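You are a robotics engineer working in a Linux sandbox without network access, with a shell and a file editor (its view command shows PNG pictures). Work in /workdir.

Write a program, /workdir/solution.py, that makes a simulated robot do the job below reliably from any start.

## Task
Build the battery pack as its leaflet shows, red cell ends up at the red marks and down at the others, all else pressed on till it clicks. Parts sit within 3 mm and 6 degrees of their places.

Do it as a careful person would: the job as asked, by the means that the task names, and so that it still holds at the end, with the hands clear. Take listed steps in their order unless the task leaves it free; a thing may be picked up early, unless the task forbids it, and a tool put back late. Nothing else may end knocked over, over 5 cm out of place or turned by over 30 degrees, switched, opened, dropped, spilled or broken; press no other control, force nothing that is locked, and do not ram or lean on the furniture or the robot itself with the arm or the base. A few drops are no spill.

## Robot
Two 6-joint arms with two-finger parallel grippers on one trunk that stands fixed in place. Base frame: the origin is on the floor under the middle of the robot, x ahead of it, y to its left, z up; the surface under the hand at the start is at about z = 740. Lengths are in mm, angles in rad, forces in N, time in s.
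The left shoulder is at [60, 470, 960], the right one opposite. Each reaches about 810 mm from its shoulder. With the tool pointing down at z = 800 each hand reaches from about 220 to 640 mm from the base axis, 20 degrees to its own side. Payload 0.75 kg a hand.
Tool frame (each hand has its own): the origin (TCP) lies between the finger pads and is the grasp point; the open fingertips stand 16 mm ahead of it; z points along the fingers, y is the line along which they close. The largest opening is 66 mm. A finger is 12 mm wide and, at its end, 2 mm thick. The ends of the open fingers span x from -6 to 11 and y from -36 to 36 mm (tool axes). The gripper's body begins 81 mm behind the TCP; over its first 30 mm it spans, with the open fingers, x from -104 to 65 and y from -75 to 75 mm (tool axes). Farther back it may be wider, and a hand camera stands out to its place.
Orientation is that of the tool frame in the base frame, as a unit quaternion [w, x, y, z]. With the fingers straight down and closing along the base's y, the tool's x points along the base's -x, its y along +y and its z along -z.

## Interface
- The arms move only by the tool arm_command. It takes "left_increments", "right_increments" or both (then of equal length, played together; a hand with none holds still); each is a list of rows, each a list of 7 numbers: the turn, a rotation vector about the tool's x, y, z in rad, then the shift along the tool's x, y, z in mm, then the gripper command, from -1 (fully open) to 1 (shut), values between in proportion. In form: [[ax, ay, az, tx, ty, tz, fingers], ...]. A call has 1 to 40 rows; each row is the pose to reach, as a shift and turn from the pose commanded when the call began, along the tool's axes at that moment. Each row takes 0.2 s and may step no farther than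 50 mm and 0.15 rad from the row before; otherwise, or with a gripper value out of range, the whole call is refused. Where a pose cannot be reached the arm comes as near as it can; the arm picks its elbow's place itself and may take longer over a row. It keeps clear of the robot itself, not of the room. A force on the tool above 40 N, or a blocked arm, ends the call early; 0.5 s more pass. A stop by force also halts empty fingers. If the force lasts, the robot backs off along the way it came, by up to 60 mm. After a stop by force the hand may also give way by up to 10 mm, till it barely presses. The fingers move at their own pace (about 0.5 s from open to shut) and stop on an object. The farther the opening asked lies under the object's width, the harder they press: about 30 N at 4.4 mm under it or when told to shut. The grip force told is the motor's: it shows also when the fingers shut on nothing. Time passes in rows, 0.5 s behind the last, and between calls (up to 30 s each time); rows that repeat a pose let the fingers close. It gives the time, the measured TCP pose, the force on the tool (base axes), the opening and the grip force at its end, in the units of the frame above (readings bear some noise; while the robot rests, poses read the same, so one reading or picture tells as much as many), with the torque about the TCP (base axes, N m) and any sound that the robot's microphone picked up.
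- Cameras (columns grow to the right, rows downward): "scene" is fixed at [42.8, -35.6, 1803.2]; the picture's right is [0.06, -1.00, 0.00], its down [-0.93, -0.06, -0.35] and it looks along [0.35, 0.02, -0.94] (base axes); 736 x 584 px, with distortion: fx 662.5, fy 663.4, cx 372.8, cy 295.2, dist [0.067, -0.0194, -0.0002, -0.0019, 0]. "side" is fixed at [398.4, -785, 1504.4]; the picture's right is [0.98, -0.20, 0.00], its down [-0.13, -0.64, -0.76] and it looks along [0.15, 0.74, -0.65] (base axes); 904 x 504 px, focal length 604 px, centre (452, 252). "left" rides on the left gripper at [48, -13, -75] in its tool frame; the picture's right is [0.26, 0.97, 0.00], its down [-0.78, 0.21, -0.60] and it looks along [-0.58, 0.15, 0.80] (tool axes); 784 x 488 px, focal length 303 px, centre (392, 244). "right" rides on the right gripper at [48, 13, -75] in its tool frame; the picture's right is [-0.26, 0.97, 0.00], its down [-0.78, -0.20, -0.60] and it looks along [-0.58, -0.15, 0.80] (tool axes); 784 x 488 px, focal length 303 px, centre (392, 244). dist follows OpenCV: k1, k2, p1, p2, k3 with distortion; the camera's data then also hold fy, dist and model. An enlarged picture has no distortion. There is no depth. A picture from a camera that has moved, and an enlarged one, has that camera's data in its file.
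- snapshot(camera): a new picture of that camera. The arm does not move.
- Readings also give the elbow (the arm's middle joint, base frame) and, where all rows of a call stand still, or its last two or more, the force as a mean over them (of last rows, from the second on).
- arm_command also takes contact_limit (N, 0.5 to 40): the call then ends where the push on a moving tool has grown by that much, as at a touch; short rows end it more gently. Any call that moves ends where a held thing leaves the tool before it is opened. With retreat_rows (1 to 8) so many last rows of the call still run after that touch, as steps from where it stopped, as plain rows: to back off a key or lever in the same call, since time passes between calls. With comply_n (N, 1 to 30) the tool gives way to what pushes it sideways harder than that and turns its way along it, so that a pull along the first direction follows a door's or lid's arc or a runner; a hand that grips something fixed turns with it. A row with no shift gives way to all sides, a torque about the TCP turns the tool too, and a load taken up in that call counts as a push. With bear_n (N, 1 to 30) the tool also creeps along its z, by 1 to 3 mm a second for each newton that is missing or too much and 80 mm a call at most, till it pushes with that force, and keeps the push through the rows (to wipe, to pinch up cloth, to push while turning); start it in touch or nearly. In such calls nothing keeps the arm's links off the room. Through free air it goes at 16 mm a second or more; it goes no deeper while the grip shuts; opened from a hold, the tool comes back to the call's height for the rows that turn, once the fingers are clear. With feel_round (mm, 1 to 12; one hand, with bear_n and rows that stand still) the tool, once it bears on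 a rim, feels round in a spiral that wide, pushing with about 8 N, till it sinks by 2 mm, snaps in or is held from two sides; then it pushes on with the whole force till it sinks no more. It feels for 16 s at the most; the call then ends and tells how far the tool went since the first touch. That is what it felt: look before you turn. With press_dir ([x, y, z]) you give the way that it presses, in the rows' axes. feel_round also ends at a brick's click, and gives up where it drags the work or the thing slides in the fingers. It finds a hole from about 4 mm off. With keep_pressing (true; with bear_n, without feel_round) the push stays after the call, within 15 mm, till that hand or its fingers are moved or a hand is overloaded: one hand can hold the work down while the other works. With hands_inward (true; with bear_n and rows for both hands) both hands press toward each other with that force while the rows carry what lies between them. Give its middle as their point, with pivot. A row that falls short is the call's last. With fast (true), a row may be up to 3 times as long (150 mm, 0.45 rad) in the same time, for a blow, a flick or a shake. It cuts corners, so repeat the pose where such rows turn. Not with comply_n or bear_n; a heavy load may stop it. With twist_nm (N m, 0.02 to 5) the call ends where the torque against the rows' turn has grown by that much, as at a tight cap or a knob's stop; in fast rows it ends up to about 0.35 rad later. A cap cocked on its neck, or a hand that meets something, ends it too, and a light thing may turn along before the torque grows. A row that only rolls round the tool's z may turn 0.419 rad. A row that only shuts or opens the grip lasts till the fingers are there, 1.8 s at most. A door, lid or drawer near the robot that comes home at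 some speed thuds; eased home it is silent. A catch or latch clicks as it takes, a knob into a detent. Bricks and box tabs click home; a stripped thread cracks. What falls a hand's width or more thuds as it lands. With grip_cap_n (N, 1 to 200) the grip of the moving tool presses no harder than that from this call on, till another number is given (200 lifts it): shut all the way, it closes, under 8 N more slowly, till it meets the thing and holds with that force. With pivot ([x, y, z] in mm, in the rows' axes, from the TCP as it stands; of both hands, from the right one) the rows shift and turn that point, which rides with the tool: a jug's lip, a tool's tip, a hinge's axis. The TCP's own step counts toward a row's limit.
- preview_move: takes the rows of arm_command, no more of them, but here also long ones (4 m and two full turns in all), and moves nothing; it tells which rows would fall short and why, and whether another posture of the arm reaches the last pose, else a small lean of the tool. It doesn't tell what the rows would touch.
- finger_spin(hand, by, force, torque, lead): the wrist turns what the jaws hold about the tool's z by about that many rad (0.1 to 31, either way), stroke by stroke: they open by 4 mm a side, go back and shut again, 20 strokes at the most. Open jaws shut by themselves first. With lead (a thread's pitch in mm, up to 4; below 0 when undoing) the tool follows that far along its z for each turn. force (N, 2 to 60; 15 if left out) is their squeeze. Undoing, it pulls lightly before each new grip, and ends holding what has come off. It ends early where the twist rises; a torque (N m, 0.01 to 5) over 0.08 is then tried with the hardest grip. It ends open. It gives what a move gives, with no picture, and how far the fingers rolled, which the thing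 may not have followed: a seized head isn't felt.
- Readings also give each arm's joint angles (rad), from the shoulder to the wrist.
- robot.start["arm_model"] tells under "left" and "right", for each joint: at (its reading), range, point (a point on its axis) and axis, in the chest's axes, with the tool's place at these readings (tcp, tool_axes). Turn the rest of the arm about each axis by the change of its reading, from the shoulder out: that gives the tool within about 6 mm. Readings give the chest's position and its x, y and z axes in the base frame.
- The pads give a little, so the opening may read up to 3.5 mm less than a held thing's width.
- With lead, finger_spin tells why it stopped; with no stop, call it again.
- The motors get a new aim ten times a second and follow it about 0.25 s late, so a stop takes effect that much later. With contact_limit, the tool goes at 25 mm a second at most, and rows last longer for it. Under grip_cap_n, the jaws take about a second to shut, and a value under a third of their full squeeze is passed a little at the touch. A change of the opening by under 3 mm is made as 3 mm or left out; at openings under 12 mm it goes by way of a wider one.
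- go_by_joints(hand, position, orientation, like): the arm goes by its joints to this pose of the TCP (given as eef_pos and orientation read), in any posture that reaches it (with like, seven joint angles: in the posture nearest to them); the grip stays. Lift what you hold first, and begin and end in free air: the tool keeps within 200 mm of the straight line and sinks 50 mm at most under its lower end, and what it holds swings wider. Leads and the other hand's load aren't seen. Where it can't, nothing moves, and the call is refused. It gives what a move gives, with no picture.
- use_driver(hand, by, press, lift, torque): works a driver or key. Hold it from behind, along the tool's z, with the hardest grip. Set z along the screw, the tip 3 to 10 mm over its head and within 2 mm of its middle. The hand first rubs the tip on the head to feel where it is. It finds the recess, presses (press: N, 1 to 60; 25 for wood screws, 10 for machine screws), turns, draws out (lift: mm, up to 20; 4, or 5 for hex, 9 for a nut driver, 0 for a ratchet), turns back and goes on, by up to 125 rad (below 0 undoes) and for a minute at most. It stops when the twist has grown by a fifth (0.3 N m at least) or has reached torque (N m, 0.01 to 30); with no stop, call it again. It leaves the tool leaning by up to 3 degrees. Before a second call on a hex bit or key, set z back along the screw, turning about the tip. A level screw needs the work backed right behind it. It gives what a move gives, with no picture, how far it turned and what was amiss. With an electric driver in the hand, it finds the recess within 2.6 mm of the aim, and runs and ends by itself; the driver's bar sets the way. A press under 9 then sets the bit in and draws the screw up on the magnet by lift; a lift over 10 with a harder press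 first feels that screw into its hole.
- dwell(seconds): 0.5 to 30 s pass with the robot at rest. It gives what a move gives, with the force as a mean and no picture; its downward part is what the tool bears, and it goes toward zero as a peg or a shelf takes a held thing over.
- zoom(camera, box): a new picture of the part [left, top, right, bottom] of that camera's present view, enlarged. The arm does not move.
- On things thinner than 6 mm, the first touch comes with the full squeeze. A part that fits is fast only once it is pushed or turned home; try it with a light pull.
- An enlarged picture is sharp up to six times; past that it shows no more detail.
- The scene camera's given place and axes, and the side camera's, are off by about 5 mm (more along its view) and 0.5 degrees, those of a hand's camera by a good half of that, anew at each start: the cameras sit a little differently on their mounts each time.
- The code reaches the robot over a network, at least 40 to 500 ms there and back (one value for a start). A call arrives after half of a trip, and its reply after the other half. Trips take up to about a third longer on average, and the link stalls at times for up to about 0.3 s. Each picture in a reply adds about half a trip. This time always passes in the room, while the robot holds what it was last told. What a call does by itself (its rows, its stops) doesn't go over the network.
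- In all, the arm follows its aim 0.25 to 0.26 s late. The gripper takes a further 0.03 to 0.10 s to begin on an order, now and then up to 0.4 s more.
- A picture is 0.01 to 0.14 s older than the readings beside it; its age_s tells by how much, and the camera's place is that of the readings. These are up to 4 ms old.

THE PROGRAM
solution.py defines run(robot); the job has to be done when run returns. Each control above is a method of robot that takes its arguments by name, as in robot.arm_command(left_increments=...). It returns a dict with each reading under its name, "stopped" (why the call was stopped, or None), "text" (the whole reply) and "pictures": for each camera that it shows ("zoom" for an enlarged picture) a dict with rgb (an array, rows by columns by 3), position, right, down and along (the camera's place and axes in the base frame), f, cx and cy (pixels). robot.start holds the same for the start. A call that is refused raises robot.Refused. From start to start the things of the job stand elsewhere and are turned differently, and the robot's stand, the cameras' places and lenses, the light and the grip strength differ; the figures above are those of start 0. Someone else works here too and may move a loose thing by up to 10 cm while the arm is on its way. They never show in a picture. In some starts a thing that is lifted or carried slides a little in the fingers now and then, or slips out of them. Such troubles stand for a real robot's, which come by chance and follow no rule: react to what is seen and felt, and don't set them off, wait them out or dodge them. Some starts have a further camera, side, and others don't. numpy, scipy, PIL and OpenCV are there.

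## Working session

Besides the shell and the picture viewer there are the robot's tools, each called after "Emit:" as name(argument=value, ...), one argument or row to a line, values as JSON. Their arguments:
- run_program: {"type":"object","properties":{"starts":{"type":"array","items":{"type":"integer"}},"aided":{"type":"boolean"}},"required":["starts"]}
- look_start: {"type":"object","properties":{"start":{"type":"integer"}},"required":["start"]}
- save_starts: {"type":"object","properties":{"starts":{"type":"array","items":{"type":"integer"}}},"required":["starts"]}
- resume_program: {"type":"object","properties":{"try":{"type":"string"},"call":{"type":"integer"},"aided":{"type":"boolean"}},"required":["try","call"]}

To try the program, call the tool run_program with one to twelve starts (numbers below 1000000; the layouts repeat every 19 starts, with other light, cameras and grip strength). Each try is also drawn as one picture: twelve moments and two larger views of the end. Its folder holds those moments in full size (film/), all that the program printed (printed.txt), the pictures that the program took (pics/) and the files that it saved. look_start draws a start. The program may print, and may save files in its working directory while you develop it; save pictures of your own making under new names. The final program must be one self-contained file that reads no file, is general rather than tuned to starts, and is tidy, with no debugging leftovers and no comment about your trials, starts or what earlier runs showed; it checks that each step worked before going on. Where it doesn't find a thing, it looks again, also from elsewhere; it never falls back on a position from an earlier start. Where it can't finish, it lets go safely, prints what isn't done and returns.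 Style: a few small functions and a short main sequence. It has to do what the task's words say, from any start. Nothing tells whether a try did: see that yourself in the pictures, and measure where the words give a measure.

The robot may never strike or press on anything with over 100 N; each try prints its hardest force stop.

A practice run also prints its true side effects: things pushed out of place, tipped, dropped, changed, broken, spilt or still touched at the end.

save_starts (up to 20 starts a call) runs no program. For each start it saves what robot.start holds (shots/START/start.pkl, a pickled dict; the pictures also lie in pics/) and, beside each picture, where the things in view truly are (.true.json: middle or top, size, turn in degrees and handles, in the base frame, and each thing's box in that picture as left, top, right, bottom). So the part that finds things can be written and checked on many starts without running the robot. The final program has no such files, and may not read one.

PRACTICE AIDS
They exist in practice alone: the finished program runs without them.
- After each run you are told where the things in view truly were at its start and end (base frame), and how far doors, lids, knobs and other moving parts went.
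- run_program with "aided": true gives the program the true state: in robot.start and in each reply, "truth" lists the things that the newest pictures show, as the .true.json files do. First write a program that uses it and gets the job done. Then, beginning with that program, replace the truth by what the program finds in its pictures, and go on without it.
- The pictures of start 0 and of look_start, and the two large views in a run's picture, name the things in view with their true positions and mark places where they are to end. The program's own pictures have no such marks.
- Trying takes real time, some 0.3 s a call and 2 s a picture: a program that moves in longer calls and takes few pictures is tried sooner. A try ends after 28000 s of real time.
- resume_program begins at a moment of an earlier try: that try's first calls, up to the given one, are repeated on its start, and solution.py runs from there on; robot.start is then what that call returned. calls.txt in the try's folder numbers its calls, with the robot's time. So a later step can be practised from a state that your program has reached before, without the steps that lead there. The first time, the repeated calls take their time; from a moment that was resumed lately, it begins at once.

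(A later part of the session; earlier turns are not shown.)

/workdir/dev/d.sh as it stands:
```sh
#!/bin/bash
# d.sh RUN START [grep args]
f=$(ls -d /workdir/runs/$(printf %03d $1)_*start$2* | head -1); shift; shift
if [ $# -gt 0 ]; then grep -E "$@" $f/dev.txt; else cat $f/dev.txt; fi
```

Emit:
run_program(
  starts=[119,133,135,136,137,138,139,141,142,146,148,150],
)

```text
start 119: the program ran to its end; ended at 1570 s after 1228 calls; force stops 0; side effects: none; picture: runs/036_start119/film.png
truly, at the start (base frame, mm): battery cell middle [538.0, 169.0, 783.0], turned -123.0 degrees; battery cell middle [556.0, 40.0, 783.0], turned -90.0 degrees; battery cell middle [459.0, 79.0, 783.0], turned -122.0 degrees; battery cell middle [496.0, 232.0, 783.0], turned -90.0 degrees; battery cell middle [556.0, 88.0, 783.0], turned -90.0 degrees; battery cell middle [496.0, 136.0, 783.0], turned -90.0 degrees; battery cell middle [556.0, 136.0, 783.0], turned -90.0 degrees; battery cell middle [397.0, 57.0, 783.0], turned 171.0 degrees; battery cell middle [556.0, 232.0, 783.0], turned -90.0 degrees; battery cell middle [496.0, 184.0, 783.0], turned -90.0 degrees; protection board middle [466.0, -270.0, 767.0], turned -90.0 degrees; blade fuse middle [394.0, 3.0, 756.0], turned -45.0 degrees; terminal block middle [322.0, -103.0, 765.0], turned -143.0 degrees; charge gauge middle [634.0, 227.0, 752.0], turned -84.0 degrees; battery lid middle [592.0, -204.0, 781.0], turned -83.0 degrees; release button middle [403.0, -76.0, 758.0], turned -45.0 degrees
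truly, at the end (base frame, mm): battery cell middle [521.0, -77.0, 787.0], turned -87.0 degrees; battery cell middle [501.0, -98.0, 787.0], turned -29.0 degrees; battery cell middle [522.0, -35.0, 787.0], turned -124.0 degrees; battery cell middle [501.0, -56.0, 787.0], turned 132.0 degrees; battery cell middle [522.0, -120.0, 787.0], turned -162.0 degrees; battery cell middle [501.0, -119.0, 787.0], turned -169.0 degrees; battery cell middle [521.0, -56.0, 787.0], turned 180.0 degrees; battery cell middle [500.0, -35.0, 787.0], turned 97.0 degrees; battery cell middle [522.0, -98.0, 787.0], turned -174.0 degrees; battery cell middle [500.0, -77.0, 787.0], turned -59.0 degrees; protection board middle [511.0, -77.0, 827.0], turned -90.0 degrees; blade fuse middle [511.0, -43.0, 836.0], turned 92.0 degrees; terminal block middle [511.0, -77.0, 839.0], turned 90.0 degrees; charge gauge middle [511.0, -111.0, 839.0], turned -88.0 degrees; battery lid middle [511.0, -77.0, 825.0], turned -89.0 degrees; release button middle [510.0, -23.0, 853.0], turned 91.0 degrees

start 133: the program ran to its end; ended at 1731 s after 1433 calls; force stops 0; side effects: none; picture: runs/036_start133/film.png
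truly, at the start (base frame, mm): battery cell middle [578.0, 238.0, 783.0], turned -18.0 degrees; battery cell middle [556.0, 90.0, 783.0], turned -90.0 degrees; battery cell middle [473.0, 125.0, 783.0], turned 41.0 degrees; battery cell middle [496.0, 282.0, 783.0], turned -90.0 degrees; battery cell middle [654.0, 113.0, 749.0], turned -85.0 degrees; battery cell middle [466.0, 191.0, 783.0], turned 149.0 degrees; battery cell middle [556.0, 186.0, 783.0], turned -90.0 degrees; battery cell middle [496.0, 90.0, 783.0], turned -90.0 degrees; battery cell middle [556.0, 282.0, 783.0], turned -90.0 degrees; battery cell middle [456.0, 252.0, 783.0], turned -130.0 degrees; protection board middle [466.0, -220.0, 767.0], turned -90.0 degrees; blade fuse middle [605.0, -8.0, 756.0], turned 27.0 degrees; terminal block middle [313.0, 50.0, 765.0], turned 7.0 degrees; charge gauge middle [618.0, 199.0, 759.0], turned -11.0 degrees; battery lid middle [467.0, -336.0, 781.0], turned 4.0 degrees; release button middle [327.0, 94.0, 758.0], turned -164.0 degrees
truly, at the end (base frame, mm): battery cell middle [506.0, -68.0, 787.0], turned -118.0 degrees; battery cell middle [527.0, -47.0, 787.0], turned -150.0 degrees; battery cell middle [506.0, -26.0, 787.0], turned -52.0 degrees; battery cell middle [527.0, -5.0, 787.0], turned -57.0 degrees; battery cell middle [527.0, -68.0, 787.0], turned -152.0 degrees; battery cell middle [505.0, 16.0, 787.0], turned 77.0 degrees; battery cell middle [506.0, -47.0, 787.0], turned -154.0 degrees; battery cell middle [527.0, -26.0, 787.0], turned -151.0 degrees; battery cell middle [506.0, -5.0, 787.0], turned -42.0 degrees; battery cell middle [527.0, 16.0, 787.0], turned 73.0 degrees; protection board middle [516.0, -26.0, 827.0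], turned -90.0 degrees; blade fuse middle [516.0, 8.0, 835.0], turned -90.0 degrees; terminal block middle [516.0, -26.0, 839.0], turned 90.0 degrees; charge gauge middle [517.0, -60.0, 839.0], turned -90.0 degrees; battery lid middle [516.0, -26.0, 825.0], turned -91.0 degrees; release button middle [517.0, 28.0, 853.0], turned 88.0 degrees
setback: the holder is not in the fingers
setback: the fingers do not get down to the fuse

start 135: the program ran to its end; ended at 1691 s after 1381 calls; force stops 0; side effects: none; picture: runs/036_start135/film.png
truly, at the start (base frame, mm): battery cell middle [556.0, 234.0, 783.0], turned -90.0 degrees; battery cell middle [556.0, 90.0, 783.0], turned -90.0 degrees; battery cell middle [449.0, 136.0, 783.0], turned 162.0 degrees; battery cell middle [496.0, 282.0, 783.0], turned -90.0 degrees; battery cell middle [591.0, 123.0, 783.0], turned -40.0 degrees; battery cell middle [519.0, 192.0, 783.0], turned 119.0 degrees; battery cell middle [556.0, 186.0, 783.0], turned -90.0 degrees; battery cell middle [458.0, 80.0, 783.0], turned -149.0 degrees; battery cell middle [556.0, 282.0, 783.0], turned -90.0 degrees; battery cell middle [437.0, 262.0, 783.0], turned 72.0 degrees; protection board middle [466.0, -220.0, 767.0], turned -90.0 degrees; blade fuse middle [590.0, 248.0, 756.0], turned -81.0 degrees; terminal block middle [353.0, 50.0, 765.0], turned -133.0 degrees; charge gauge middle [350.0, 251.0, 759.0], turned -79.0 degrees; battery lid middle [351.0, -334.0, 781.0], turned -18.0 degrees; release button middle [586.0, -17.0, 758.0], turned -122.0 degrees
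truly, at the end (base frame, mm): battery cell middle [509.0, -32.0, 787.0], turned -52.0 degrees; battery cell middle [530.0, -53.0, 787.0], turned -77.0 degrees; battery cell middle [510.0, 10.0, 787.0], turned 146.0 degrees; battery cell middle [509.0, -11.0, 787.0], turned 22.0 degrees; battery cell middle [529.0, -74.0, 787.0], turned -100.0 degrees; battery cell middle [508.0, -74.0, 787.0], turned 44.0 degrees; battery cell middle [508.0, -53.0, 787.0], turned -31.0 degrees; battery cell middle [531.0, 10.0, 787.0], turned 135.0 degrees; battery cell middle [530.0, -11.0, 787.0], turned -27.0 degrees; battery cell middle [530.0, -32.0, 787.0], turned -13.0 degrees; protection board middle [520.0, -32.0, 827.0], turned -91.0 degrees; blade fuse middle [520.0, 2.0, 835.0], turned 88.0 degrees; terminal block middle [519.0, -32.0, 839.0], turned -91.0 degrees; charge gauge middle [519.0, -66.0, 839.0], turned -93.0 degrees; battery lid middle [520.0, -32.0, 825.0], turned -92.0 degrees; release button middle [518.0, -86.0, 853.0], turned -90.0 degrees
setback: the cell is not in the fingers

start 136: the program ran to its end; ended at 1848 s after 1481 calls; force stops 0; side effects: none; picture: runs/036_start136/film.png
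truly, at the start (base frame, mm): battery cell middle [613.0, 259.0, 783.0], turned 37.0 degrees; battery cell middle [556.0, 90.0, 783.0], turned -90.0 degrees; battery cell middle [496.0, 138.0, 783.0], turned -90.0 degrees; battery cell middle [496.0, 282.0, 783.0], turned -90.0 degrees; battery cell middle [583.0, 124.0, 783.0], turned -161.0 degrees; battery cell middle [454.0, 217.0, 783.0], turned 82.0 degrees; battery cell middle [556.0, 186.0, 783.0], turned -90.0 degrees; battery cell middle [503.0, 60.0, 783.0], turned 11.0 degrees; battery cell middle [556.0, 282.0, 783.0], turned -90.0 degrees; battery cell middle [459.0, 265.0, 783.0], turned -135.0 degrees; protection board middle [466.0, -220.0, 767.0], turned -90.0 degrees; blade fuse middle [455.0, 72.0, 756.0], turned 89.0 degrees; terminal block middle [436.0, -32.0, 765.0], turned 139.0 degrees; charge gauge middle [627.0, 146.0, 756.0], turned 0.0 degrees; battery lid middle [534.0, -252.0, 781.0], turned 84.0 degrees; release button middle [419.0, 44.0, 758.0], turned 126.0 degrees
truly, at the end (base frame, mm): battery cell middle [505.0, -69.0, 787.0], turned 34.0 degrees; battery cell middle [526.0, -48.0, 787.0], turned -78.0 degrees; battery cell middle [505.0, 15.0, 787.0], turned 20.0 degrees; battery cell middle [505.0, -6.0, 787.0], turned -150.0 degrees; battery cell middle [505.0, -27.0, 787.0], turned -168.0 degrees; battery cell middle [526.0, -69.0, 787.0], turned 84.0 degrees; battery cell middle [505.0, -48.0, 787.0], turned -25.0 degrees; battery cell middle [526.0, -27.0, 787.0], turned -11.0 degrees; battery cell middle [526.0, -6.0, 787.0], turned -34.0 degrees; battery cell middle [526.0, 15.0, 787.0], turned -131.0 degrees; protection board middle [515.0, -27.0, 827.0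], turned -90.0 degrees; blade fuse middle [515.0, 7.0, 835.0], turned 89.0 degrees; terminal block middle [515.0, -27.0, 840.0], turned -90.0 degrees; charge gauge middle [515.0, -61.0, 839.0], turned 90.0 degrees; battery lid middle [515.0, -27.0, 825.0], turned -89.0 degrees; release button middle [516.0, -81.0, 853.0], turned -89.0 degrees
setback: the button has slid too far in the fingers

start 137: the program ran to its end; ended at 2182 s after 1296 calls; force stops 0; side effects: none; picture: runs/036_start137/film.png
truly, at the start (base frame, mm): battery cell middle [556.0, 234.0, 783.0], turned -90.0 degrees; battery cell middle [556.0, 90.0, 783.0], turned -90.0 degrees; battery cell middle [496.0, 138.0, 783.0], turned -90.0 degrees; battery cell middle [496.0, 282.0, 783.0], turned -90.0 degrees; battery cell middle [556.0, 138.0, 783.0], turned -90.0 degrees; battery cell middle [520.0, 190.0, 783.0], turned -99.0 degrees; battery cell middle [556.0, 186.0, 783.0], turned -90.0 degrees; battery cell middle [396.0, 111.0, 783.0], turned -160.0 degrees; battery cell middle [556.0, 282.0, 783.0], turned -90.0 degrees; battery cell middle [459.0, 207.0, 783.0], turned -36.0 degrees; protection board middle [466.0, -220.0, 767.0], turned -90.0 degrees; blade fuse middle [614.0, 24.0, 756.0], turned 88.0 degrees; terminal block middle [433.0, -55.0, 765.0], turned -140.0 degrees; charge gauge middle [429.0, 19.0, 759.0], turned 40.0 degrees; battery lid middle [544.0, -290.0, 781.0], turned -76.0 degrees; release button middle [338.0, -310.0, 758.0], turned -121.0 degrees
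truly, at the end (base frame, mm): battery cell middle [522.0, -69.0, 787.0], turned 177.0 degrees; battery cell middle [525.0, -6.0, 787.0], turned -154.0 degrees; battery cell middle [505.0, 16.0, 787.0], turned 12.0 degrees; battery cell middle [502.0, -47.0, 787.0], turned 2.0 degrees; battery cell middle [503.0, -26.0, 787.0], turned -172.0 degrees; battery cell middle [526.0, 15.0, 787.0], turned -73.0 degrees; battery cell middle [523.0, -48.0, 787.0], turned -43.0 degrees; battery cell middle [524.0, -27.0, 787.0], turned 170.0 degrees; battery cell middle [504.0, -5.0, 787.0], turned -2.0 degrees; battery cell middle [501.0, -68.0, 787.0], turned -13.0 degrees; protection board middle [514.0, -26.0, 827.0], turned -92.0 degrees; blade fuse middle [515.0, 8.0, 835.0], turned 88.0 degrees; terminal block middle [514.0, -26.0, 839.0], turned -92.0 degrees; charge gauge middle [513.0, -60.0, 839.0], turned -93.0 degrees; battery lid middle [514.0, -26.0, 825.0], turned -93.0 degrees; release button middle [510.0, -80.0, 854.0], turned -92.0 degrees

start 138: the program ran to its end; ended at 2081 s after 1543 calls; force stops 0; side effects: none; picture: runs/036_start138/film.png
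truly, at the start (base frame, mm): battery cell middle [537.0, 170.0, 783.0], turned -123.0 degrees; battery cell middle [556.0, 40.0, 783.0], turned -90.0 degrees; battery cell middle [459.0, 79.0, 783.0], turned -122.0 degrees; battery cell middle [496.0, 232.0, 783.0], turned -90.0 degrees; battery cell middle [556.0, 88.0, 783.0], turned -90.0 degrees; battery cell middle [496.0, 136.0, 783.0], turned -90.0 degrees; battery cell middle [556.0, 136.0, 783.0], turned -90.0 degrees; battery cell middle [397.0, 57.0, 783.0], turned 171.0 degrees; battery cell middle [556.0, 232.0, 783.0], turned -90.0 degrees; battery cell middle [496.0, 184.0, 783.0], turned -90.0 degrees; protection board middle [466.0, -270.0, 767.0], turned -90.0 degrees; blade fuse middle [394.0, 3.0, 756.0], turned -45.0 degrees; terminal block middle [322.0, -103.0, 765.0], turned -143.0 degrees; charge gauge middle [634.0, 228.0, 752.0], turned -84.0 degrees; battery lid middle [592.0, -204.0, 781.0], turned -83.0 degrees; release button middle [403.0, -76.0, 758.0], turned -45.0 degrees
truly, at the end (base frame, mm): battery cell middle [506.0, -114.0, 787.0], turned 139.0 degrees; battery cell middle [506.0, -93.0, 787.0], turned -36.0 degrees; battery cell middle [529.0, -30.0, 787.0], turned -72.0 degrees; battery cell middle [528.0, -51.0, 787.0], turned -13.0 degrees; battery cell middle [527.0, -114.0, 787.0], turned -48.0 degrees; battery cell middle [507.0, -72.0, 787.0], turned 177.0 degrees; battery cell middle [527.0, -93.0, 787.0], turned -63.0 degrees; battery cell middle [508.0, -30.0, 787.0], turned 98.0 degrees; battery cell middle [507.0, -51.0, 787.0], turned -25.0 degrees; battery cell middle [527.0, -72.0, 787.0], turned -130.0 degrees; protection board middle [517.0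, -72.0, 827.0], turned -91.0 degrees; blade fuse middle [518.0, -38.0, 836.0], turned 89.0 degrees; terminal block middle [517.0, -72.0, 839.0], turned 88.0 degrees; charge gauge middle [516.0, -106.0, 839.0], turned -91.0 degrees; battery lid middle [517.0, -72.0, 825.0], turned -93.0 degrees; release button middle [520.0, -18.0, 853.0], turned 87.0 degrees
setback: the cell has slid too far in the fingers
setback: the button has slid too far in the fingers

start 139: the program ran to its end; ended at 2488 s after 1679 calls; force stops 0; side effects: none; picture: runs/036_start139/film.png
truly, at the start (base frame, mm): battery cell middle [655.0, 218.0, 749.0], turned 85.0 degrees; battery cell middle [556.0, 90.0, 783.0], turned -90.0 degrees; battery cell middle [496.0, 138.0, 783.0], turned -90.0 degrees; battery cell middle [496.0, 282.0, 783.0], turned -90.0 degrees; battery cell middle [670.0, 141.0, 749.0], turned 88.0 degrees; battery cell middle [462.0, 193.0, 783.0], turned -29.0 degrees; battery cell middle [556.0, 186.0, 783.0], turned -90.0 degrees; battery cell middle [463.0, 92.0, 783.0], turned -168.0 degrees; battery cell middle [556.0, 282.0, 783.0], turned -90.0 degrees; battery cell middle [496.0, 234.0, 783.0], turned -90.0 degrees; protection board middle [466.0, -220.0, 767.0], turned -90.0 degrees; blade fuse middle [614.0, 40.0, 756.0], turned -99.0 degrees; terminal block middle [320.0, 191.0, 765.0], turned 117.0 degrees; charge gauge middle [413.0, -3.0, 759.0], turned -61.0 degrees; battery lid middle [572.0, -300.0, 781.0], turned 104.0 degrees; release button middle [354.0, -241.0, 758.0], turned -12.0 degrees
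truly, at the end (base frame, mm): battery cell middle [528.0, -61.0, 787.0], turned 87.0 degrees; battery cell middle [531.0, 1.0, 787.0], turned 143.0 degrees; battery cell middle [530.0, -20.0, 787.0], turned -166.0 degrees; battery cell middle [528.0, -40.0, 787.0], turned -59.0 degrees; battery cell middle [507.0, -61.0, 787.0], turned 166.0 degrees; battery cell middle [532.0, 23.0, 787.0], turned 0.0 degrees; battery cell middle [510.0, 3.0, 787.0], turned -134.0 degrees; battery cell middle [509.0, -18.0, 787.0], turned -120.0 degrees; battery cell middle [508.0, -39.0, 787.0], turned -143.0 degrees; battery cell middle [511.0, 24.0, 787.0], turned 8.0 degrees; protection board middle [519.0, -19.0, 827.0], turned -93.0 degrees; blade fuse middle [521.0, 15.0, 835.0], turned 86.0 degrees; terminal block middle [519.0, -19.0, 839.0], turned -93.0 degrees; charge gauge middle [517.0, -53.0, 839.0], turned -92.0 degrees; battery lid middle [519.0, -19.0, 825.0], turned -94.0 degrees; release button middle [522.0, 35.0, 853.0], turned -93.0 degrees
setback: the lid has slid too far in the fingers

start 141: the program ran to its end; ended at 1596 s after 1303 calls; force stops 0; side effects: none; picture: runs/036_start141/film.png
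truly, at the start (base frame, mm): battery cell middle [598.0, 288.0, 783.0], turned 139.0 degrees; battery cell middle [556.0, 140.0, 783.0], turned -90.0 degrees; battery cell middle [515.0, 205.0, 783.0], turned 106.0 degrees; battery cell middle [496.0, 332.0, 783.0], turned -90.0 degrees; battery cell middle [584.0, 193.0, 783.0], turned 167.0 degrees; battery cell middle [471.0, 233.0, 783.0], turned 24.0 degrees; battery cell middle [556.0, 236.0, 783.0], turned -90.0 degrees; battery cell middle [450.0, 138.0, 783.0], turned -6.0 degrees; battery cell middle [556.0, 332.0, 783.0], turned -90.0 degrees; battery cell middle [496.0, 284.0, 783.0], turned -90.0 degrees; protection board middle [466.0, -170.0, 767.0], turned -90.0 degrees; blade fuse middle [293.0, -103.0, 750.0], turned -5.0 degrees; terminal block middle [355.0, 244.0, 765.0], turned 42.0 degrees; charge gauge middle [372.0, 356.0, 759.0], turned 88.0 degrees; battery lid middle [338.0, 3.0, 781.0], turned -108.0 degrees; release button middle [443.0, -10.0, 758.0], turned 134.0 degrees
truly, at the end (base frame, mm): battery cell middle [503.0, 17.0, 787.0], turned 126.0 degrees; battery cell middle [525.0, -4.0, 787.0], turned -64.0 degrees; battery cell middle [503.0, -25.0, 787.0], turned 30.0 degrees; battery cell middle [503.0, 38.0, 787.0], turned -43.0 degrees; battery cell middle [504.0, 59.0, 787.0], turned -156.0 degrees; battery cell middle [524.0, -26.0, 787.0], turned -74.0 degrees; battery cell middle [503.0, -4.0, 787.0], turned -16.0 degrees; battery cell middle [524.0, 17.0, 787.0], turned -2.0 degrees; battery cell middle [525.0, 37.0, 787.0], turned -34.0 degrees; battery cell middle [524.0, 59.0, 787.0], turned -20.0 degrees; protection board middle [514.0, 17.0, 827.0],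 turned -90.0 degrees; blade fuse middle [514.0, 51.0, 836.0], turned -91.0 degrees; terminal block middle [514.0, 17.0, 839.0], turned 91.0 degrees; charge gauge middle [514.0, -17.0, 839.0], turned -91.0 degrees; battery lid middle [514.0, 17.0, 825.0], turned -90.0 degrees; release button middle [514.0, -37.0, 853.0], turned -90.0 degrees

start 142: the program ran to its end; ended at 2040 s after 1379 calls; force stops 0; side effects: none; picture: runs/036_start142/film.png
truly, at the start (base frame, mm): battery cell middle [654.0, 224.0, 749.0], turned 94.0 degrees; battery cell middle [556.0, 90.0, 783.0], turned -90.0 degrees; battery cell middle [496.0, 138.0, 783.0], turned -90.0 degrees; battery cell middle [496.0, 282.0, 783.0], turned -90.0 degrees; battery cell middle [614.0, 109.0, 783.0], turned 149.0 degrees; battery cell middle [496.0, 186.0, 783.0], turned -90.0 degrees; battery cell middle [556.0, 186.0, 783.0], turned -90.0 degrees; battery cell middle [472.0, 62.0, 783.0], turned 118.0 degrees; battery cell middle [556.0, 282.0, 783.0], turned -90.0 degrees; battery cell middle [460.0, 238.0, 783.0], turned -2.0 degrees; protection board middle [466.0, -220.0, 767.0], turned -90.0 degrees; blade fuse middle [273.0, -211.0, 745.0], turned 1.0 degrees; terminal block middle [435.0, 301.0, 765.0], turned -67.0 degrees; charge gauge middle [578.0, 51.0, 759.0], turned -134.0 degrees; battery lid middle [566.0, -315.0, 781.0], turned -106.0 degrees; release button middle [277.0, -101.0, 747.0], turned 148.0 degrees
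truly, at the end (base frame, mm): battery cell middle [517.0, -72.0, 787.0], turned 156.0 degrees; battery cell middle [518.0, -51.0, 787.0], turned -41.0 degrees; battery cell middle [518.0, -30.0, 787.0], turned -54.0 degrees; battery cell middle [498.0, -9.0, 787.0], turned 19.0 degrees; battery cell middle [496.0, -72.0, 787.0], turned 122.0 degrees; battery cell middle [519.0, 12.0, 787.0], turned -61.0 degrees; battery cell middle [497.0, -51.0, 787.0], turned -29.0 degrees; battery cell middle [498.0, 12.0, 787.0], turned 166.0 degrees; battery cell middle [519.0, -9.0, 787.0], turned -10.0 degrees; battery cell middle [497.0, -30.0, 787.0], turned 32.0 degrees; protection board middle [508.0, -30.0, 827.0], turned -92.0 degrees; blade fuse middle [508.0, 4.0, 836.0], turned -91.0 degrees; terminal block middle [507.0, -30.0, 839.0], turned 88.0 degrees; charge gauge middle [507.0, -64.0, 839.0], turned -92.0 degrees; battery lid middle [508.0, -30.0, 825.0], turned -92.0 degrees; release button middle [506.0, -84.0, 853.0], turned 89.0 degrees
setback: the gauge is gone

start 146: the program ran to its end; ended at 1828 s after 1396 calls; force stops 0; side effects: none; picture: runs/036_start146/film.png
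truly, at the start (base frame, mm): battery cell middle [556.0, 234.0, 783.0], turned -90.0 degrees; battery cell middle [556.0, 90.0, 783.0], turned -90.0 degrees; battery cell middle [400.0, 142.0, 783.0], turned -161.0 degrees; battery cell middle [496.0, 282.0, 783.0], turned -90.0 degrees; battery cell middle [537.0, 151.0, 783.0], turned 48.0 degrees; battery cell middle [457.0, 202.0, 783.0], turned -169.0 degrees; battery cell middle [556.0, 186.0, 783.0], turned -90.0 degrees; battery cell middle [421.0, 57.0, 783.0], turned 115.0 degrees; battery cell middle [556.0, 282.0, 783.0], turned -90.0 degrees; battery cell middle [460.0, 254.0, 783.0], turned -177.0 degrees; protection board middle [466.0, -220.0, 767.0], turned -90.0 degrees; blade fuse middle [311.0, -29.0, 756.0], turned 163.0 degrees; terminal block middle [599.0, 45.0, 765.0], turned -71.0 degrees; charge gauge middle [354.0, -64.0, 759.0], turned -60.0 degrees; battery lid middle [582.0, -187.0, 781.0], turned -106.0 degrees; release button middle [279.0, 18.0, 749.0], turned -156.0 degrees
truly, at the end (base frame, mm): battery cell middle [504.0, -68.0, 787.0], turned -47.0 degrees; battery cell middle [504.0, -47.0, 787.0], turned -39.0 degrees; battery cell middle [503.0, -26.0, 787.0], turned 43.0 degrees; battery cell middle [525.0, -6.0, 787.0], turned 134.0 degrees; battery cell middle [525.0, -69.0, 787.0], turned -32.0 degrees; battery cell middle [524.0, -26.0, 787.0], turned 82.0 degrees; battery cell middle [504.0, -6.0, 787.0], turned -11.0 degrees; battery cell middle [504.0, 16.0, 787.0], turned 69.0 degrees; battery cell middle [525.0, -47.0, 787.0], turned 177.0 degrees; battery cell middle [525.0, 15.0, 787.0], turned -34.0 degrees; protection board middle [514.0, -26.0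, 827.0], turned -90.0 degrees; blade fuse middle [514.0, 8.0, 835.0], turned 90.0 degrees; terminal block middle [514.0, -26.0, 839.0], turned -90.0 degrees; charge gauge middle [514.0, -60.0, 839.0], turned -91.0 degrees; battery lid middle [514.0, -26.0, 825.0], turned -91.0 degrees; release button middle [513.0, -80.0, 853.0], turned -91.0 degrees
setback: the cell is not in the fingers
setback: the cell is not in the fingers
setback: the gauge has slid too far in the fingers
setback: the button has slid too far in the fingers
setback: the button is gone
setback: the button has slid too far in the fingers

start 148: the program ran to its end; ended at 1746 s after 1326 calls; force stops 0; side effects: none; picture: runs/036_start148/film.png
truly, at the start (base frame, mm): battery cell middle [602.0, 259.0, 783.0], turned 87.0 degrees; battery cell middle [556.0, 90.0, 783.0], turned -90.0 degrees; battery cell middle [469.0, 153.0, 783.0], turned 114.0 degrees; battery cell middle [496.0, 282.0, 783.0], turned -90.0 degrees; battery cell middle [603.0, 157.0, 783.0], turned -52.0 degrees; battery cell middle [522.0, 189.0, 783.0], turned 170.0 degrees; battery cell middle [556.0, 186.0, 783.0], turned -90.0 degrees; battery cell middle [496.0, 90.0, 783.0], turned -90.0 degrees; battery cell middle [556.0, 282.0, 783.0], turned -90.0 degrees; battery cell middle [430.0, 221.0, 783.0], turned -160.0 degrees; protection board middle [466.0, -220.0, 767.0], turned -90.0 degrees; blade fuse middle [413.0, -234.0, 756.0], turned -30.0 degrees; terminal block middle [438.0, 309.0, 765.0], turned -12.0 degrees; charge gauge middle [592.0, 87.0, 759.0], turned 16.0 degrees; battery lid middle [362.0, 2.0, 781.0], turned 31.0 degrees; release button middle [311.0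, -202.0, 758.0], turned -164.0 degrees
truly, at the end (base frame, mm): battery cell middle [527.0, 11.0, 787.0], turned 91.0 degrees; battery cell middle [507.0, -52.0, 787.0], turned -48.0 degrees; battery cell middle [528.0, -73.0, 787.0], turned 40.0 degrees; battery cell middle [506.0, -10.0, 787.0], turned 20.0 degrees; battery cell middle [507.0, -73.0, 787.0], turned -50.0 degrees; battery cell middle [528.0, -31.0, 787.0], turned -162.0 degrees; battery cell middle [527.0, -10.0, 787.0], turned -23.0 degrees; battery cell middle [507.0, 11.0, 787.0], turned -2.0 degrees; battery cell middle [528.0, -52.0, 787.0], turned -169.0 degrees; battery cell middle [506.0, -31.0, 787.0], turned -89.0 degrees; protection board middle [517.0, -31.0, 827.0], turned -90.0 degrees; blade fuse middle [517.0, 3.0, 835.0], turned 91.0 degrees; terminal block middle [517.0, -31.0, 839.0], turned -90.0 degrees; charge gauge middle [517.0, -65.0, 839.0], turned -91.0 degrees; battery lid middle [517.0, -31.0, 825.0], turned -90.0 degrees; release button middle [517.0, 23.0, 853.0], turned -89.0 degrees
setback: the fingers do not get down to the gauge
setback: the button has slid too far in the fingers

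start 150: the program ran to its end; ended at 2355 s after 1996 calls; force stops 0; side effects: none; picture: runs/036_start150/film.png
truly, at the start (base frame, mm): battery cell middle [556.0, 234.0, 783.0], turned -90.0 degrees; battery cell middle [556.0, 90.0, 783.0], turned -90.0 degrees; battery cell middle [461.0, 168.0, 783.0], turned 98.0 degrees; battery cell middle [496.0, 282.0, 783.0], turned -90.0 degrees; battery cell middle [556.0, 138.0, 783.0], turned -90.0 degrees; battery cell middle [496.0, 186.0, 783.0], turned -90.0 degrees; battery cell middle [556.0, 186.0, 783.0], turned -90.0 degrees; battery cell middle [504.0, 58.0, 783.0], turned 171.0 degrees; battery cell middle [556.0, 282.0, 783.0], turned -90.0 degrees; battery cell middle [385.0, 234.0, 783.0], turned 131.0 degrees; protection board middle [466.0, -220.0, 767.0], turned -90.0 degrees; blade fuse middle [368.0, 183.0, 756.0], turned 23.0 degrees; terminal block middle [451.0, 88.0, 765.0], turned 129.0 degrees; charge gauge middle [574.0, 30.0, 759.0], turned 122.0 degrees; battery lid middle [572.0, -299.0, 781.0], turned -87.0 degrees; release button middle [422.0, -220.0, 758.0], turned 11.0 degrees
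truly, at the end (base frame, mm): battery cell middle [526.0, -70.0, 787.0], turned 167.0 degrees; battery cell middle [526.0, -48.0, 787.0], turned -44.0 degrees; battery cell middle [525.0, 15.0, 787.0], turned 111.0 degrees; battery cell middle [505.0, -48.0, 787.0], turned -139.0 degrees; battery cell middle [506.0, -70.0, 787.0], turned -155.0 degrees; battery cell middle [505.0, 14.0, 787.0], turned -122.0 degrees; battery cell middle [505.0, -7.0, 787.0], turned -149.0 degrees; battery cell middle [505.0, -28.0, 787.0], turned 175.0 degrees; battery cell middle [526.0, -6.0, 787.0], turned -136.0 degrees; battery cell middle [526.0, -28.0, 787.0], turned 162.0 degrees; protection board middle [515.0, -28.0, 827.0], turned -90.0 degrees; blade fuse middle [515.0, 6.0, 836.0], turned 91.0 degrees; terminal block middle [515.0, -28.0, 839.0], turned 90.0 degrees; charge gauge middle [516.0, -62.0, 839.0], turned -90.0 degrees; battery lid middle [515.0, -28.0, 825.0], turned -90.0 degrees; release button middle [515.0, 26.0, 853.0], turned -90.0 degrees
setback: the cell is not in the fingers
setback: the fuse is gone
setback: the terminal block has slid too far in the fingers
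setback: the terminal block has slid too far in the fingers
setback: the terminal block has slid too far in the fingers
setback: the terminal block has slid too far in the fingers
setback: the terminal block has slid too far in the fingers
setback: the terminal block has slid too far in the fingers
setback: the terminal block has slid too far in the fingers
setback: the gauge has slid too far in the fingers
```

```bash
cd /workdir/dev; for s in 119 133 135 136 137 138 139 141 142 146 148 150; do echo -n "$s: built $(bash d.sh 36 $s BUILT | wc -l) snaps $(bash d.sh 36 $s 'heard.*snap' | wc -l) other: $(bash d.sh 36 $s 'heard' | grep -v snap | wc -l); "; done; echo; bash d.sh 36 150 | awk '/BUILT 12/{f=1} f' | cut -c1-200 | head -90
```

```text
119: built 17 snaps 7 other: 0; 133: built 17 snaps 7 other: 0; 135: built 17 snaps 7 other: 0; 136: built 17 snaps 7 other: 0; 137: built 17 snaps 7 other: 1; 138: built 17 snaps 7 other: 0; 139: built 17 snaps 7 other: 0; 141: built 17 snaps 7 other: 0; 142: built 17 snaps 7 other: 0; 146: built 17 snaps 7 other: 0; 148: built 17 snaps 7 other: 0; 150: built 17 snaps 7 other: 0; 
948 1107s BUILT 12 fuse
955 1118s   locate terminal block q0.91 [448.9  84.1 764.8] moved [-0.3  0.8 -0.1 -1.2  0.2 -0.7] [959]
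960 1124s    lower 4 [ 0.5 -0.4 -0. ] [  1.3   2.  -24.4] [-4.9, -7.7, 3.5]
970 1131s    lower 9 [-0.6  0.3 -0.3] [0.4 1.4 0.2] [-5.1, -9.0, 3.4]
974 1138s TAKEN terminal block right final 5.5 w 26.0 24.9 lean38 head38 camup tiltY-0 [450.  84. 759.] -> lean38 head-0 camup tiltY-0 [512. -33. 833.] tip [ 0.  -1.5  5.4]
981 1144s   sight q0.85 part [ 0.3 -0.4 -0.2  0.3 -1.2  3.2] pack [ 0.1 -0.  -0.  -0.3  0.4  0. ] [985, 984]
981 1144s insert SETBACK the terminal block has slid too far in the fingers
981 1144s fit SETBACK the terminal block has slid too far in the fingers
1002 1170s    lower 15 [-0.5  0.2 -0.4] [-1.  -0.3 -1.4] [-6.0, -8.2, 14.4]
1006 1177s LAID terminal block [ 351.  -147.8  766. ]
1024 1180s STOCK holder [ -0.   -0.  -90.1] [511.2 -32.4 751. ] li[ 568 -301  778] te[ 351 -147  766] ga[399 -27 759] bu[ 418 -222  758] bu[ 393 -108  758]
1027 1192s   locate terminal block q0.78 [ 350.9 -147.5  766.9] moved [ 0.3 -0.8 -1.4 -0.4 -0.9  1. ] [1031]
1032 1206s    lower 4 [-0.1 -0.1 -0.1] [ -0.4   0.3 -27.7] [0.9, 1.5, 2.3]
1043 1214s    lower 10 [ 0.1  0.1 -0.3] [0.8 1.3 0.8] [-3.8, -5.9, 2.9]
1047 1221s TAKEN terminal block right final 5.8 w 26.0 24.9 lean38 head-59 camup tiltY0 [ 355. -152.  766.] -> lean53 head-0 camdn tiltY-0 [511. -32. 833.] tip [-0.  -5.   6.9]
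1054 1228s   sight q0.75 part [ 0.9 -1.1  0.2  0.3 -0.8  2. ] pack [-0.1  0.1 -0.  -0.2  0.5  0. ] [1058, 1057]
1054 1228s insert SETBACK the terminal block has slid too far in the fingers
1054 1228s fit SETBACK the terminal block has slid too far in the fingers
1076 1253s    lower 16 [-0.3  1.1 -0.2] [-0.5 -1.  -1.7] [-4.1, -2.7, 14.1]
1080 1260s LAID terminal block [ 351.7 -145.6  765.9]
1098 1263s STOCK holder [ -0.    0.  -90.1] [510.9 -31.9 751. ] li[ 567 -301  778] te[ 352 -143  766] ga[399 -27 759] bu[ 418 -222  758] bu[ 393 -108  758]
1101 1275s   locate terminal block q0.91 [ 351.2 -143.5  767.7] moved [-1.1 -1.2 -0.9 -0.7 -0.2  1.7] [1105]
1106 1281s    lower 4 [-0.   0.  -0.2] [  1.   -1.  -27.9] [0.2, 1.7, 3.3]
1114 1286s    lower 7 [-0.3 -0.   0.1] [-0.4  0.   0.1] [1.0, 0.9, 2.6]
1118 1293s TAKEN terminal block right final 4.9 w 26.0 24.9 lean29 head-58 camdn tiltY-0 [ 355. -149.  766.] -> lean60 head-0 camup tiltY-0 [511. -32. 833.] tip [-0.  -6.6  7.8]
1118 1293s refused go_by_joints it found no way there; nothing moved
1125 1302s   sight q0.38 part [ 0.2 -0.1 -0.   0.6 -1.1  0.9] pack [-0.1  0.1  0.1 -0.6 -0.4  0.7] [1130, 1129]
1130 1307s   sight q0.86 part [ 0.6  0.   0.1  0.7 -0.9  1.4] pack [ 0.2 -0.1 -0.2  0.5  0.7 -1.4] [1135, 1131, 1134]
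1130 1307s insert SETBACK the terminal block has slid too far in the fingers
1130 1307s fit SETBACK the terminal block has slid too far in the fingers
1132 1315s refused go_by_joints it found no way there; nothing moved
1150 1334s    lower 14 [-0.3  0.4 -0.8] [-1.  -1.3 -2.1] [-4.1, -3.5, 13.9]
1154 1341s LAID terminal block [ 352.8 -142.1  766. ]
1172 1345s STOCK holder [  0.   -0.  -90.2] [510.8 -31.6 751. ] li[ 568 -300  778] te[ 353 -140  766] ga[399 -27 759] bu[ 419 -222  758] bu[ 393 -108  758]
1175 1356s   locate terminal block q0.81 [ 352.9 -140.4  763.3] moved [ 2.  -2.6 -1.3 -0.2  0.  -2.7] [1181]
1180 1374s    lower 4 [-0.7  0.2 -0.2] [ -0.6  -3.  -29.2] [0.5, 0.9, 3.6]
1188 1380s    lower 7 [-0.1 -0.2  0.1] [ 0.5  0.1 -0.2] [0.4, 1.0, 2.9]
1192 1386s TAKEN terminal block right final 3.9 w 26.0 25.1 lean15 head-56 camup tiltY0 [ 357. -146.  766.] -> lean75 head-0 camdn tiltY0 [511. -32. 833.] tip [-0.   1.2  9.8]
1192 1386s refused go_by_joints it found no way there; nothing moved
1200 1396s   sight q0.72 part [ 1.   1.7  2.4  0.3 -0.7  1.3] pack [ 0.1 -0.   0.1  1.2  0.  -0. ] [1207, 1206]
1200 1396s insert SETBACK the terminal block has slid too far in the fingers
1200 1396s fit SETBACK the terminal block has slid too far in the fingers
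1203 1403s refused go_by_joints it found no way there; nothing moved
1223 1422s    lower 16 [ 0.1  0.6 -0.5] [-0.8 -1.1 -0.9] [-2.9, -2.6, 21.1]
1227 1429s LAID terminal block [ 353.9 -139.4  766. ]
1245 1433s STOCK holder [  0.    0.  -90.1] [512.1 -31.5 751. ] li[ 568 -300  778] te[ 354 -138  766] ga[399 -27 759] bu[ 419 -222  758] bu[ 393 -107  758]
1248 1445s   locate terminal block q0.88 [ 354.3 -139.5  766.4] moved [ 0.1  0.2 -1.2 -0.1 -1.1  0.5] [1256]
1253 1451s    lower 4 [-0.1 -0.   0.1] [  0.1   0.7 -27.2] [-2.1, -3.7, 2.4]
1261 1457s    lower 7 [-0.   0.3  0. ] [ 0.1 -0.4  0.5] [1.2, 1.2, 1.7]
1265 1463s TAKEN terminal block right final 3.8 w 26.0 24.9 lean22 head-53 camdn tiltY0 [ 358. -144.  766.] -> lean68 head-0 camup tiltY0 [512. -31. 833.] tip [0.  5.5 9.5]
1265 1463s refused go_by_joints it found no way there; nothing moved
1272 1472s   sight q0.59 part [ 0.5  0.2  0.3  0.5 -0.7  1.4] pack [-0.   0.   0.1 -1.2 -0.3 -0.5] [1281, 1280]
1272 1472s insert SETBACK the terminal block has slid too far in the fingers
1272 1472s fit SETBACK the terminal block has slid too far in the fingers
1274 1479s refused go_by_joints it found no way there; nothing moved
1293 1499s    lower 15 [ 0.1  0.6 -0.3] [-1.1 -1.2 -2.3] [-3.8, -5.0, 19.6]
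1297 1506s LAID terminal block [ 355.5 -137.2  765.9]
1315 1510s STOCK holder [  0.   0. -90.] [510.8 -31.8 751. ] li[ 568 -301  778] te[ 356 -136  766] ga[399 -27 759] bu[ 394 -107  758] bu[ 419 -222  758]
1318 1522s   locate terminal block q0.75 [ 355.  -136.5  766.8] moved [-0.4 -0.9 -1.  -0.8 -0.4  0.8] [1328]
1323 1538s    lower 4 [-0.5  0.1 -0.3] [  0.3  -0.8 -28.1] [0.3, 1.7, 3.4]
1331 1544s    lower 7 [ 0.   0.1 -0.1] [-0.2  0.1 -0.5] [-2.1, -1.7, 2.9]
1335 1551s TAKEN terminal block right final 3.8 w 26.0 24.9 lean45 head-52 camup tiltY-0 [ 360. -141.  766.] -> lean45 head-0 camdn tiltY-0 [511. -32. 833.] tip [0.  4.  6.4]
1343 1559s   sight q0.77 part [ 0.3  0.5  0.6  0.2 -0.9  1.5] pack [-0.1  0.1 -0.2  0.6 -0.3  0.3] [1353, 1352]
1343 1559s insert SETBACK the terminal block has slid too far in the fingers
1343 1559s fit SETBACK the terminal block has slid too far in the fingers
1365 1585s    lower 16 [ 0.1  0.2 -0.9] [-0.6  0.  -0.8] [-5.2, -6.7, 14.4]
1369 1592s LAID terminal block [ 356.4 -136.   766. ]
1387 1596s STOCK holder [ -0.    0.  -90.2] [511.3 -32.1 751. ] li[ 568 -300  778] te[ 357 -135  766] ga[399 -27 759] bu[ 393 -107  758] bu[ 419 -222  758]
1390 1610s   locate terminal block q0.80 [ 356.4 -134.9  763.7] moved [ 1.9 -1.2 -1.2 -0.6 -0.1 -2.3] [1400]
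1395 1627s    lower 4 [-0.1 -0.   0. ] [  0.5  -0.2 -28.6] [0.2, 0.2, 3.4]
1402 1632s    lower 6 [-0.4  1.  -0.2] [-1.  -0.   0.8] [2.0, 2.1, 0.9]
1406 1638s TAKEN terminal block right final 2.9 w 26.0 25.1 lean15 head-48 camup tiltY-0 [ 361. -140.  766.] -> lean75 head-0 camdn tiltY-0 [511. -32. 833.] tip [-0.   6.   8.6]
1406 1638s refused go_by_joints it found no way there; nothing moved
1413 1646s   sight q0.62 part [-0.8  2.2  1.4  0.6 -0.5  0.7] pack [ 0.2 -0.  -0.   0.1  0.5 -0.8] [1424, 1423]
1413 1646s insert SETBACK the terminal block has slid too far in the fingers
1413 1646s fit SETBACK the terminal block has slid too far in the fingers
1434 1671s    lower 15 [-0.1  0.3  0.1] [-1.2 -0.3 -1.8] [-5.9, -7.1, 20.3]
1438 1678s LAID terminal block [ 351.2 -147.7  766. ]
1456 1682s STOCK holder [  0.   -0.  -90.2] [511.4 -31.4 751. ] li[ 568 -300  778] te[ 351 -146  766] ga[399 -27 759] bu[ 393 -108  758] bu[ 419 -222  758]
1459 1693s   locate terminal block q0.71 [ 350.5 -147.4  766.9] moved [-0.4 -1.2  0.4 -0.3 -1.1  0.9] [1470]
1464 1707s    lower 4 [ 0.1 -0.3 -0. ] [  1.1   1.  -26.4] [-0.9, -0.6, 3.6]
1472 1713s    lower 7 [-0.6  0.7 -0.7] [-0.  -0.4 -0.2] [-2.7, -3.8, 4.0]
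1476 1720s TAKEN terminal block right relay 3.6 w 29.0 28.7 lean46 head30 camdn tiltY1 [ 348. -141.  766.] -> lean44 head90 camup tiltY0 [ 356. -148.  764.] tip [-4.4  3.2  6.5]
1493 1738s    lower 13 [-0.7  0.6  0.6] [-0.8 -1.3 -0.5] [-4.0, -2.9, 8.3]
1497 1746s LAID terminal block [ 350.7 -146.7  764. ]
1500 1750s   locate terminal block q0.92 [ 351.3 -146.   764.9] moved [-0.3 -0.7 -0.8  0.5  0.7  0.9] [1511]
1505 1756s    lower 4 [-0.3 -0.1 -0.7] [  0.9  -0.8 -27.3] [-0.1, 0.7, 2.8]
1513 1762s    lower 7 [-1.1  0.8 -1.2] [-0.6 -0.4 -0.4] [-1.5, -2.2, 3.3]
1517 1769s TAKEN terminal block right final 6.9 w 30.0 28.9 lean46 head0 camdn tiltY0 [ 357. -147.  764.] -> lean44 head90 camup tiltY0 [511. -31. 833.] tip [ 3.4 -0.   6. ]
1524 1777s   sight q0.81 part [-1.7  0.1 -0.2  0.  -1.1 -0.5] pack [-0.2  0.1  0.   0.9 -2.   0.3] [1535, 1534]
```

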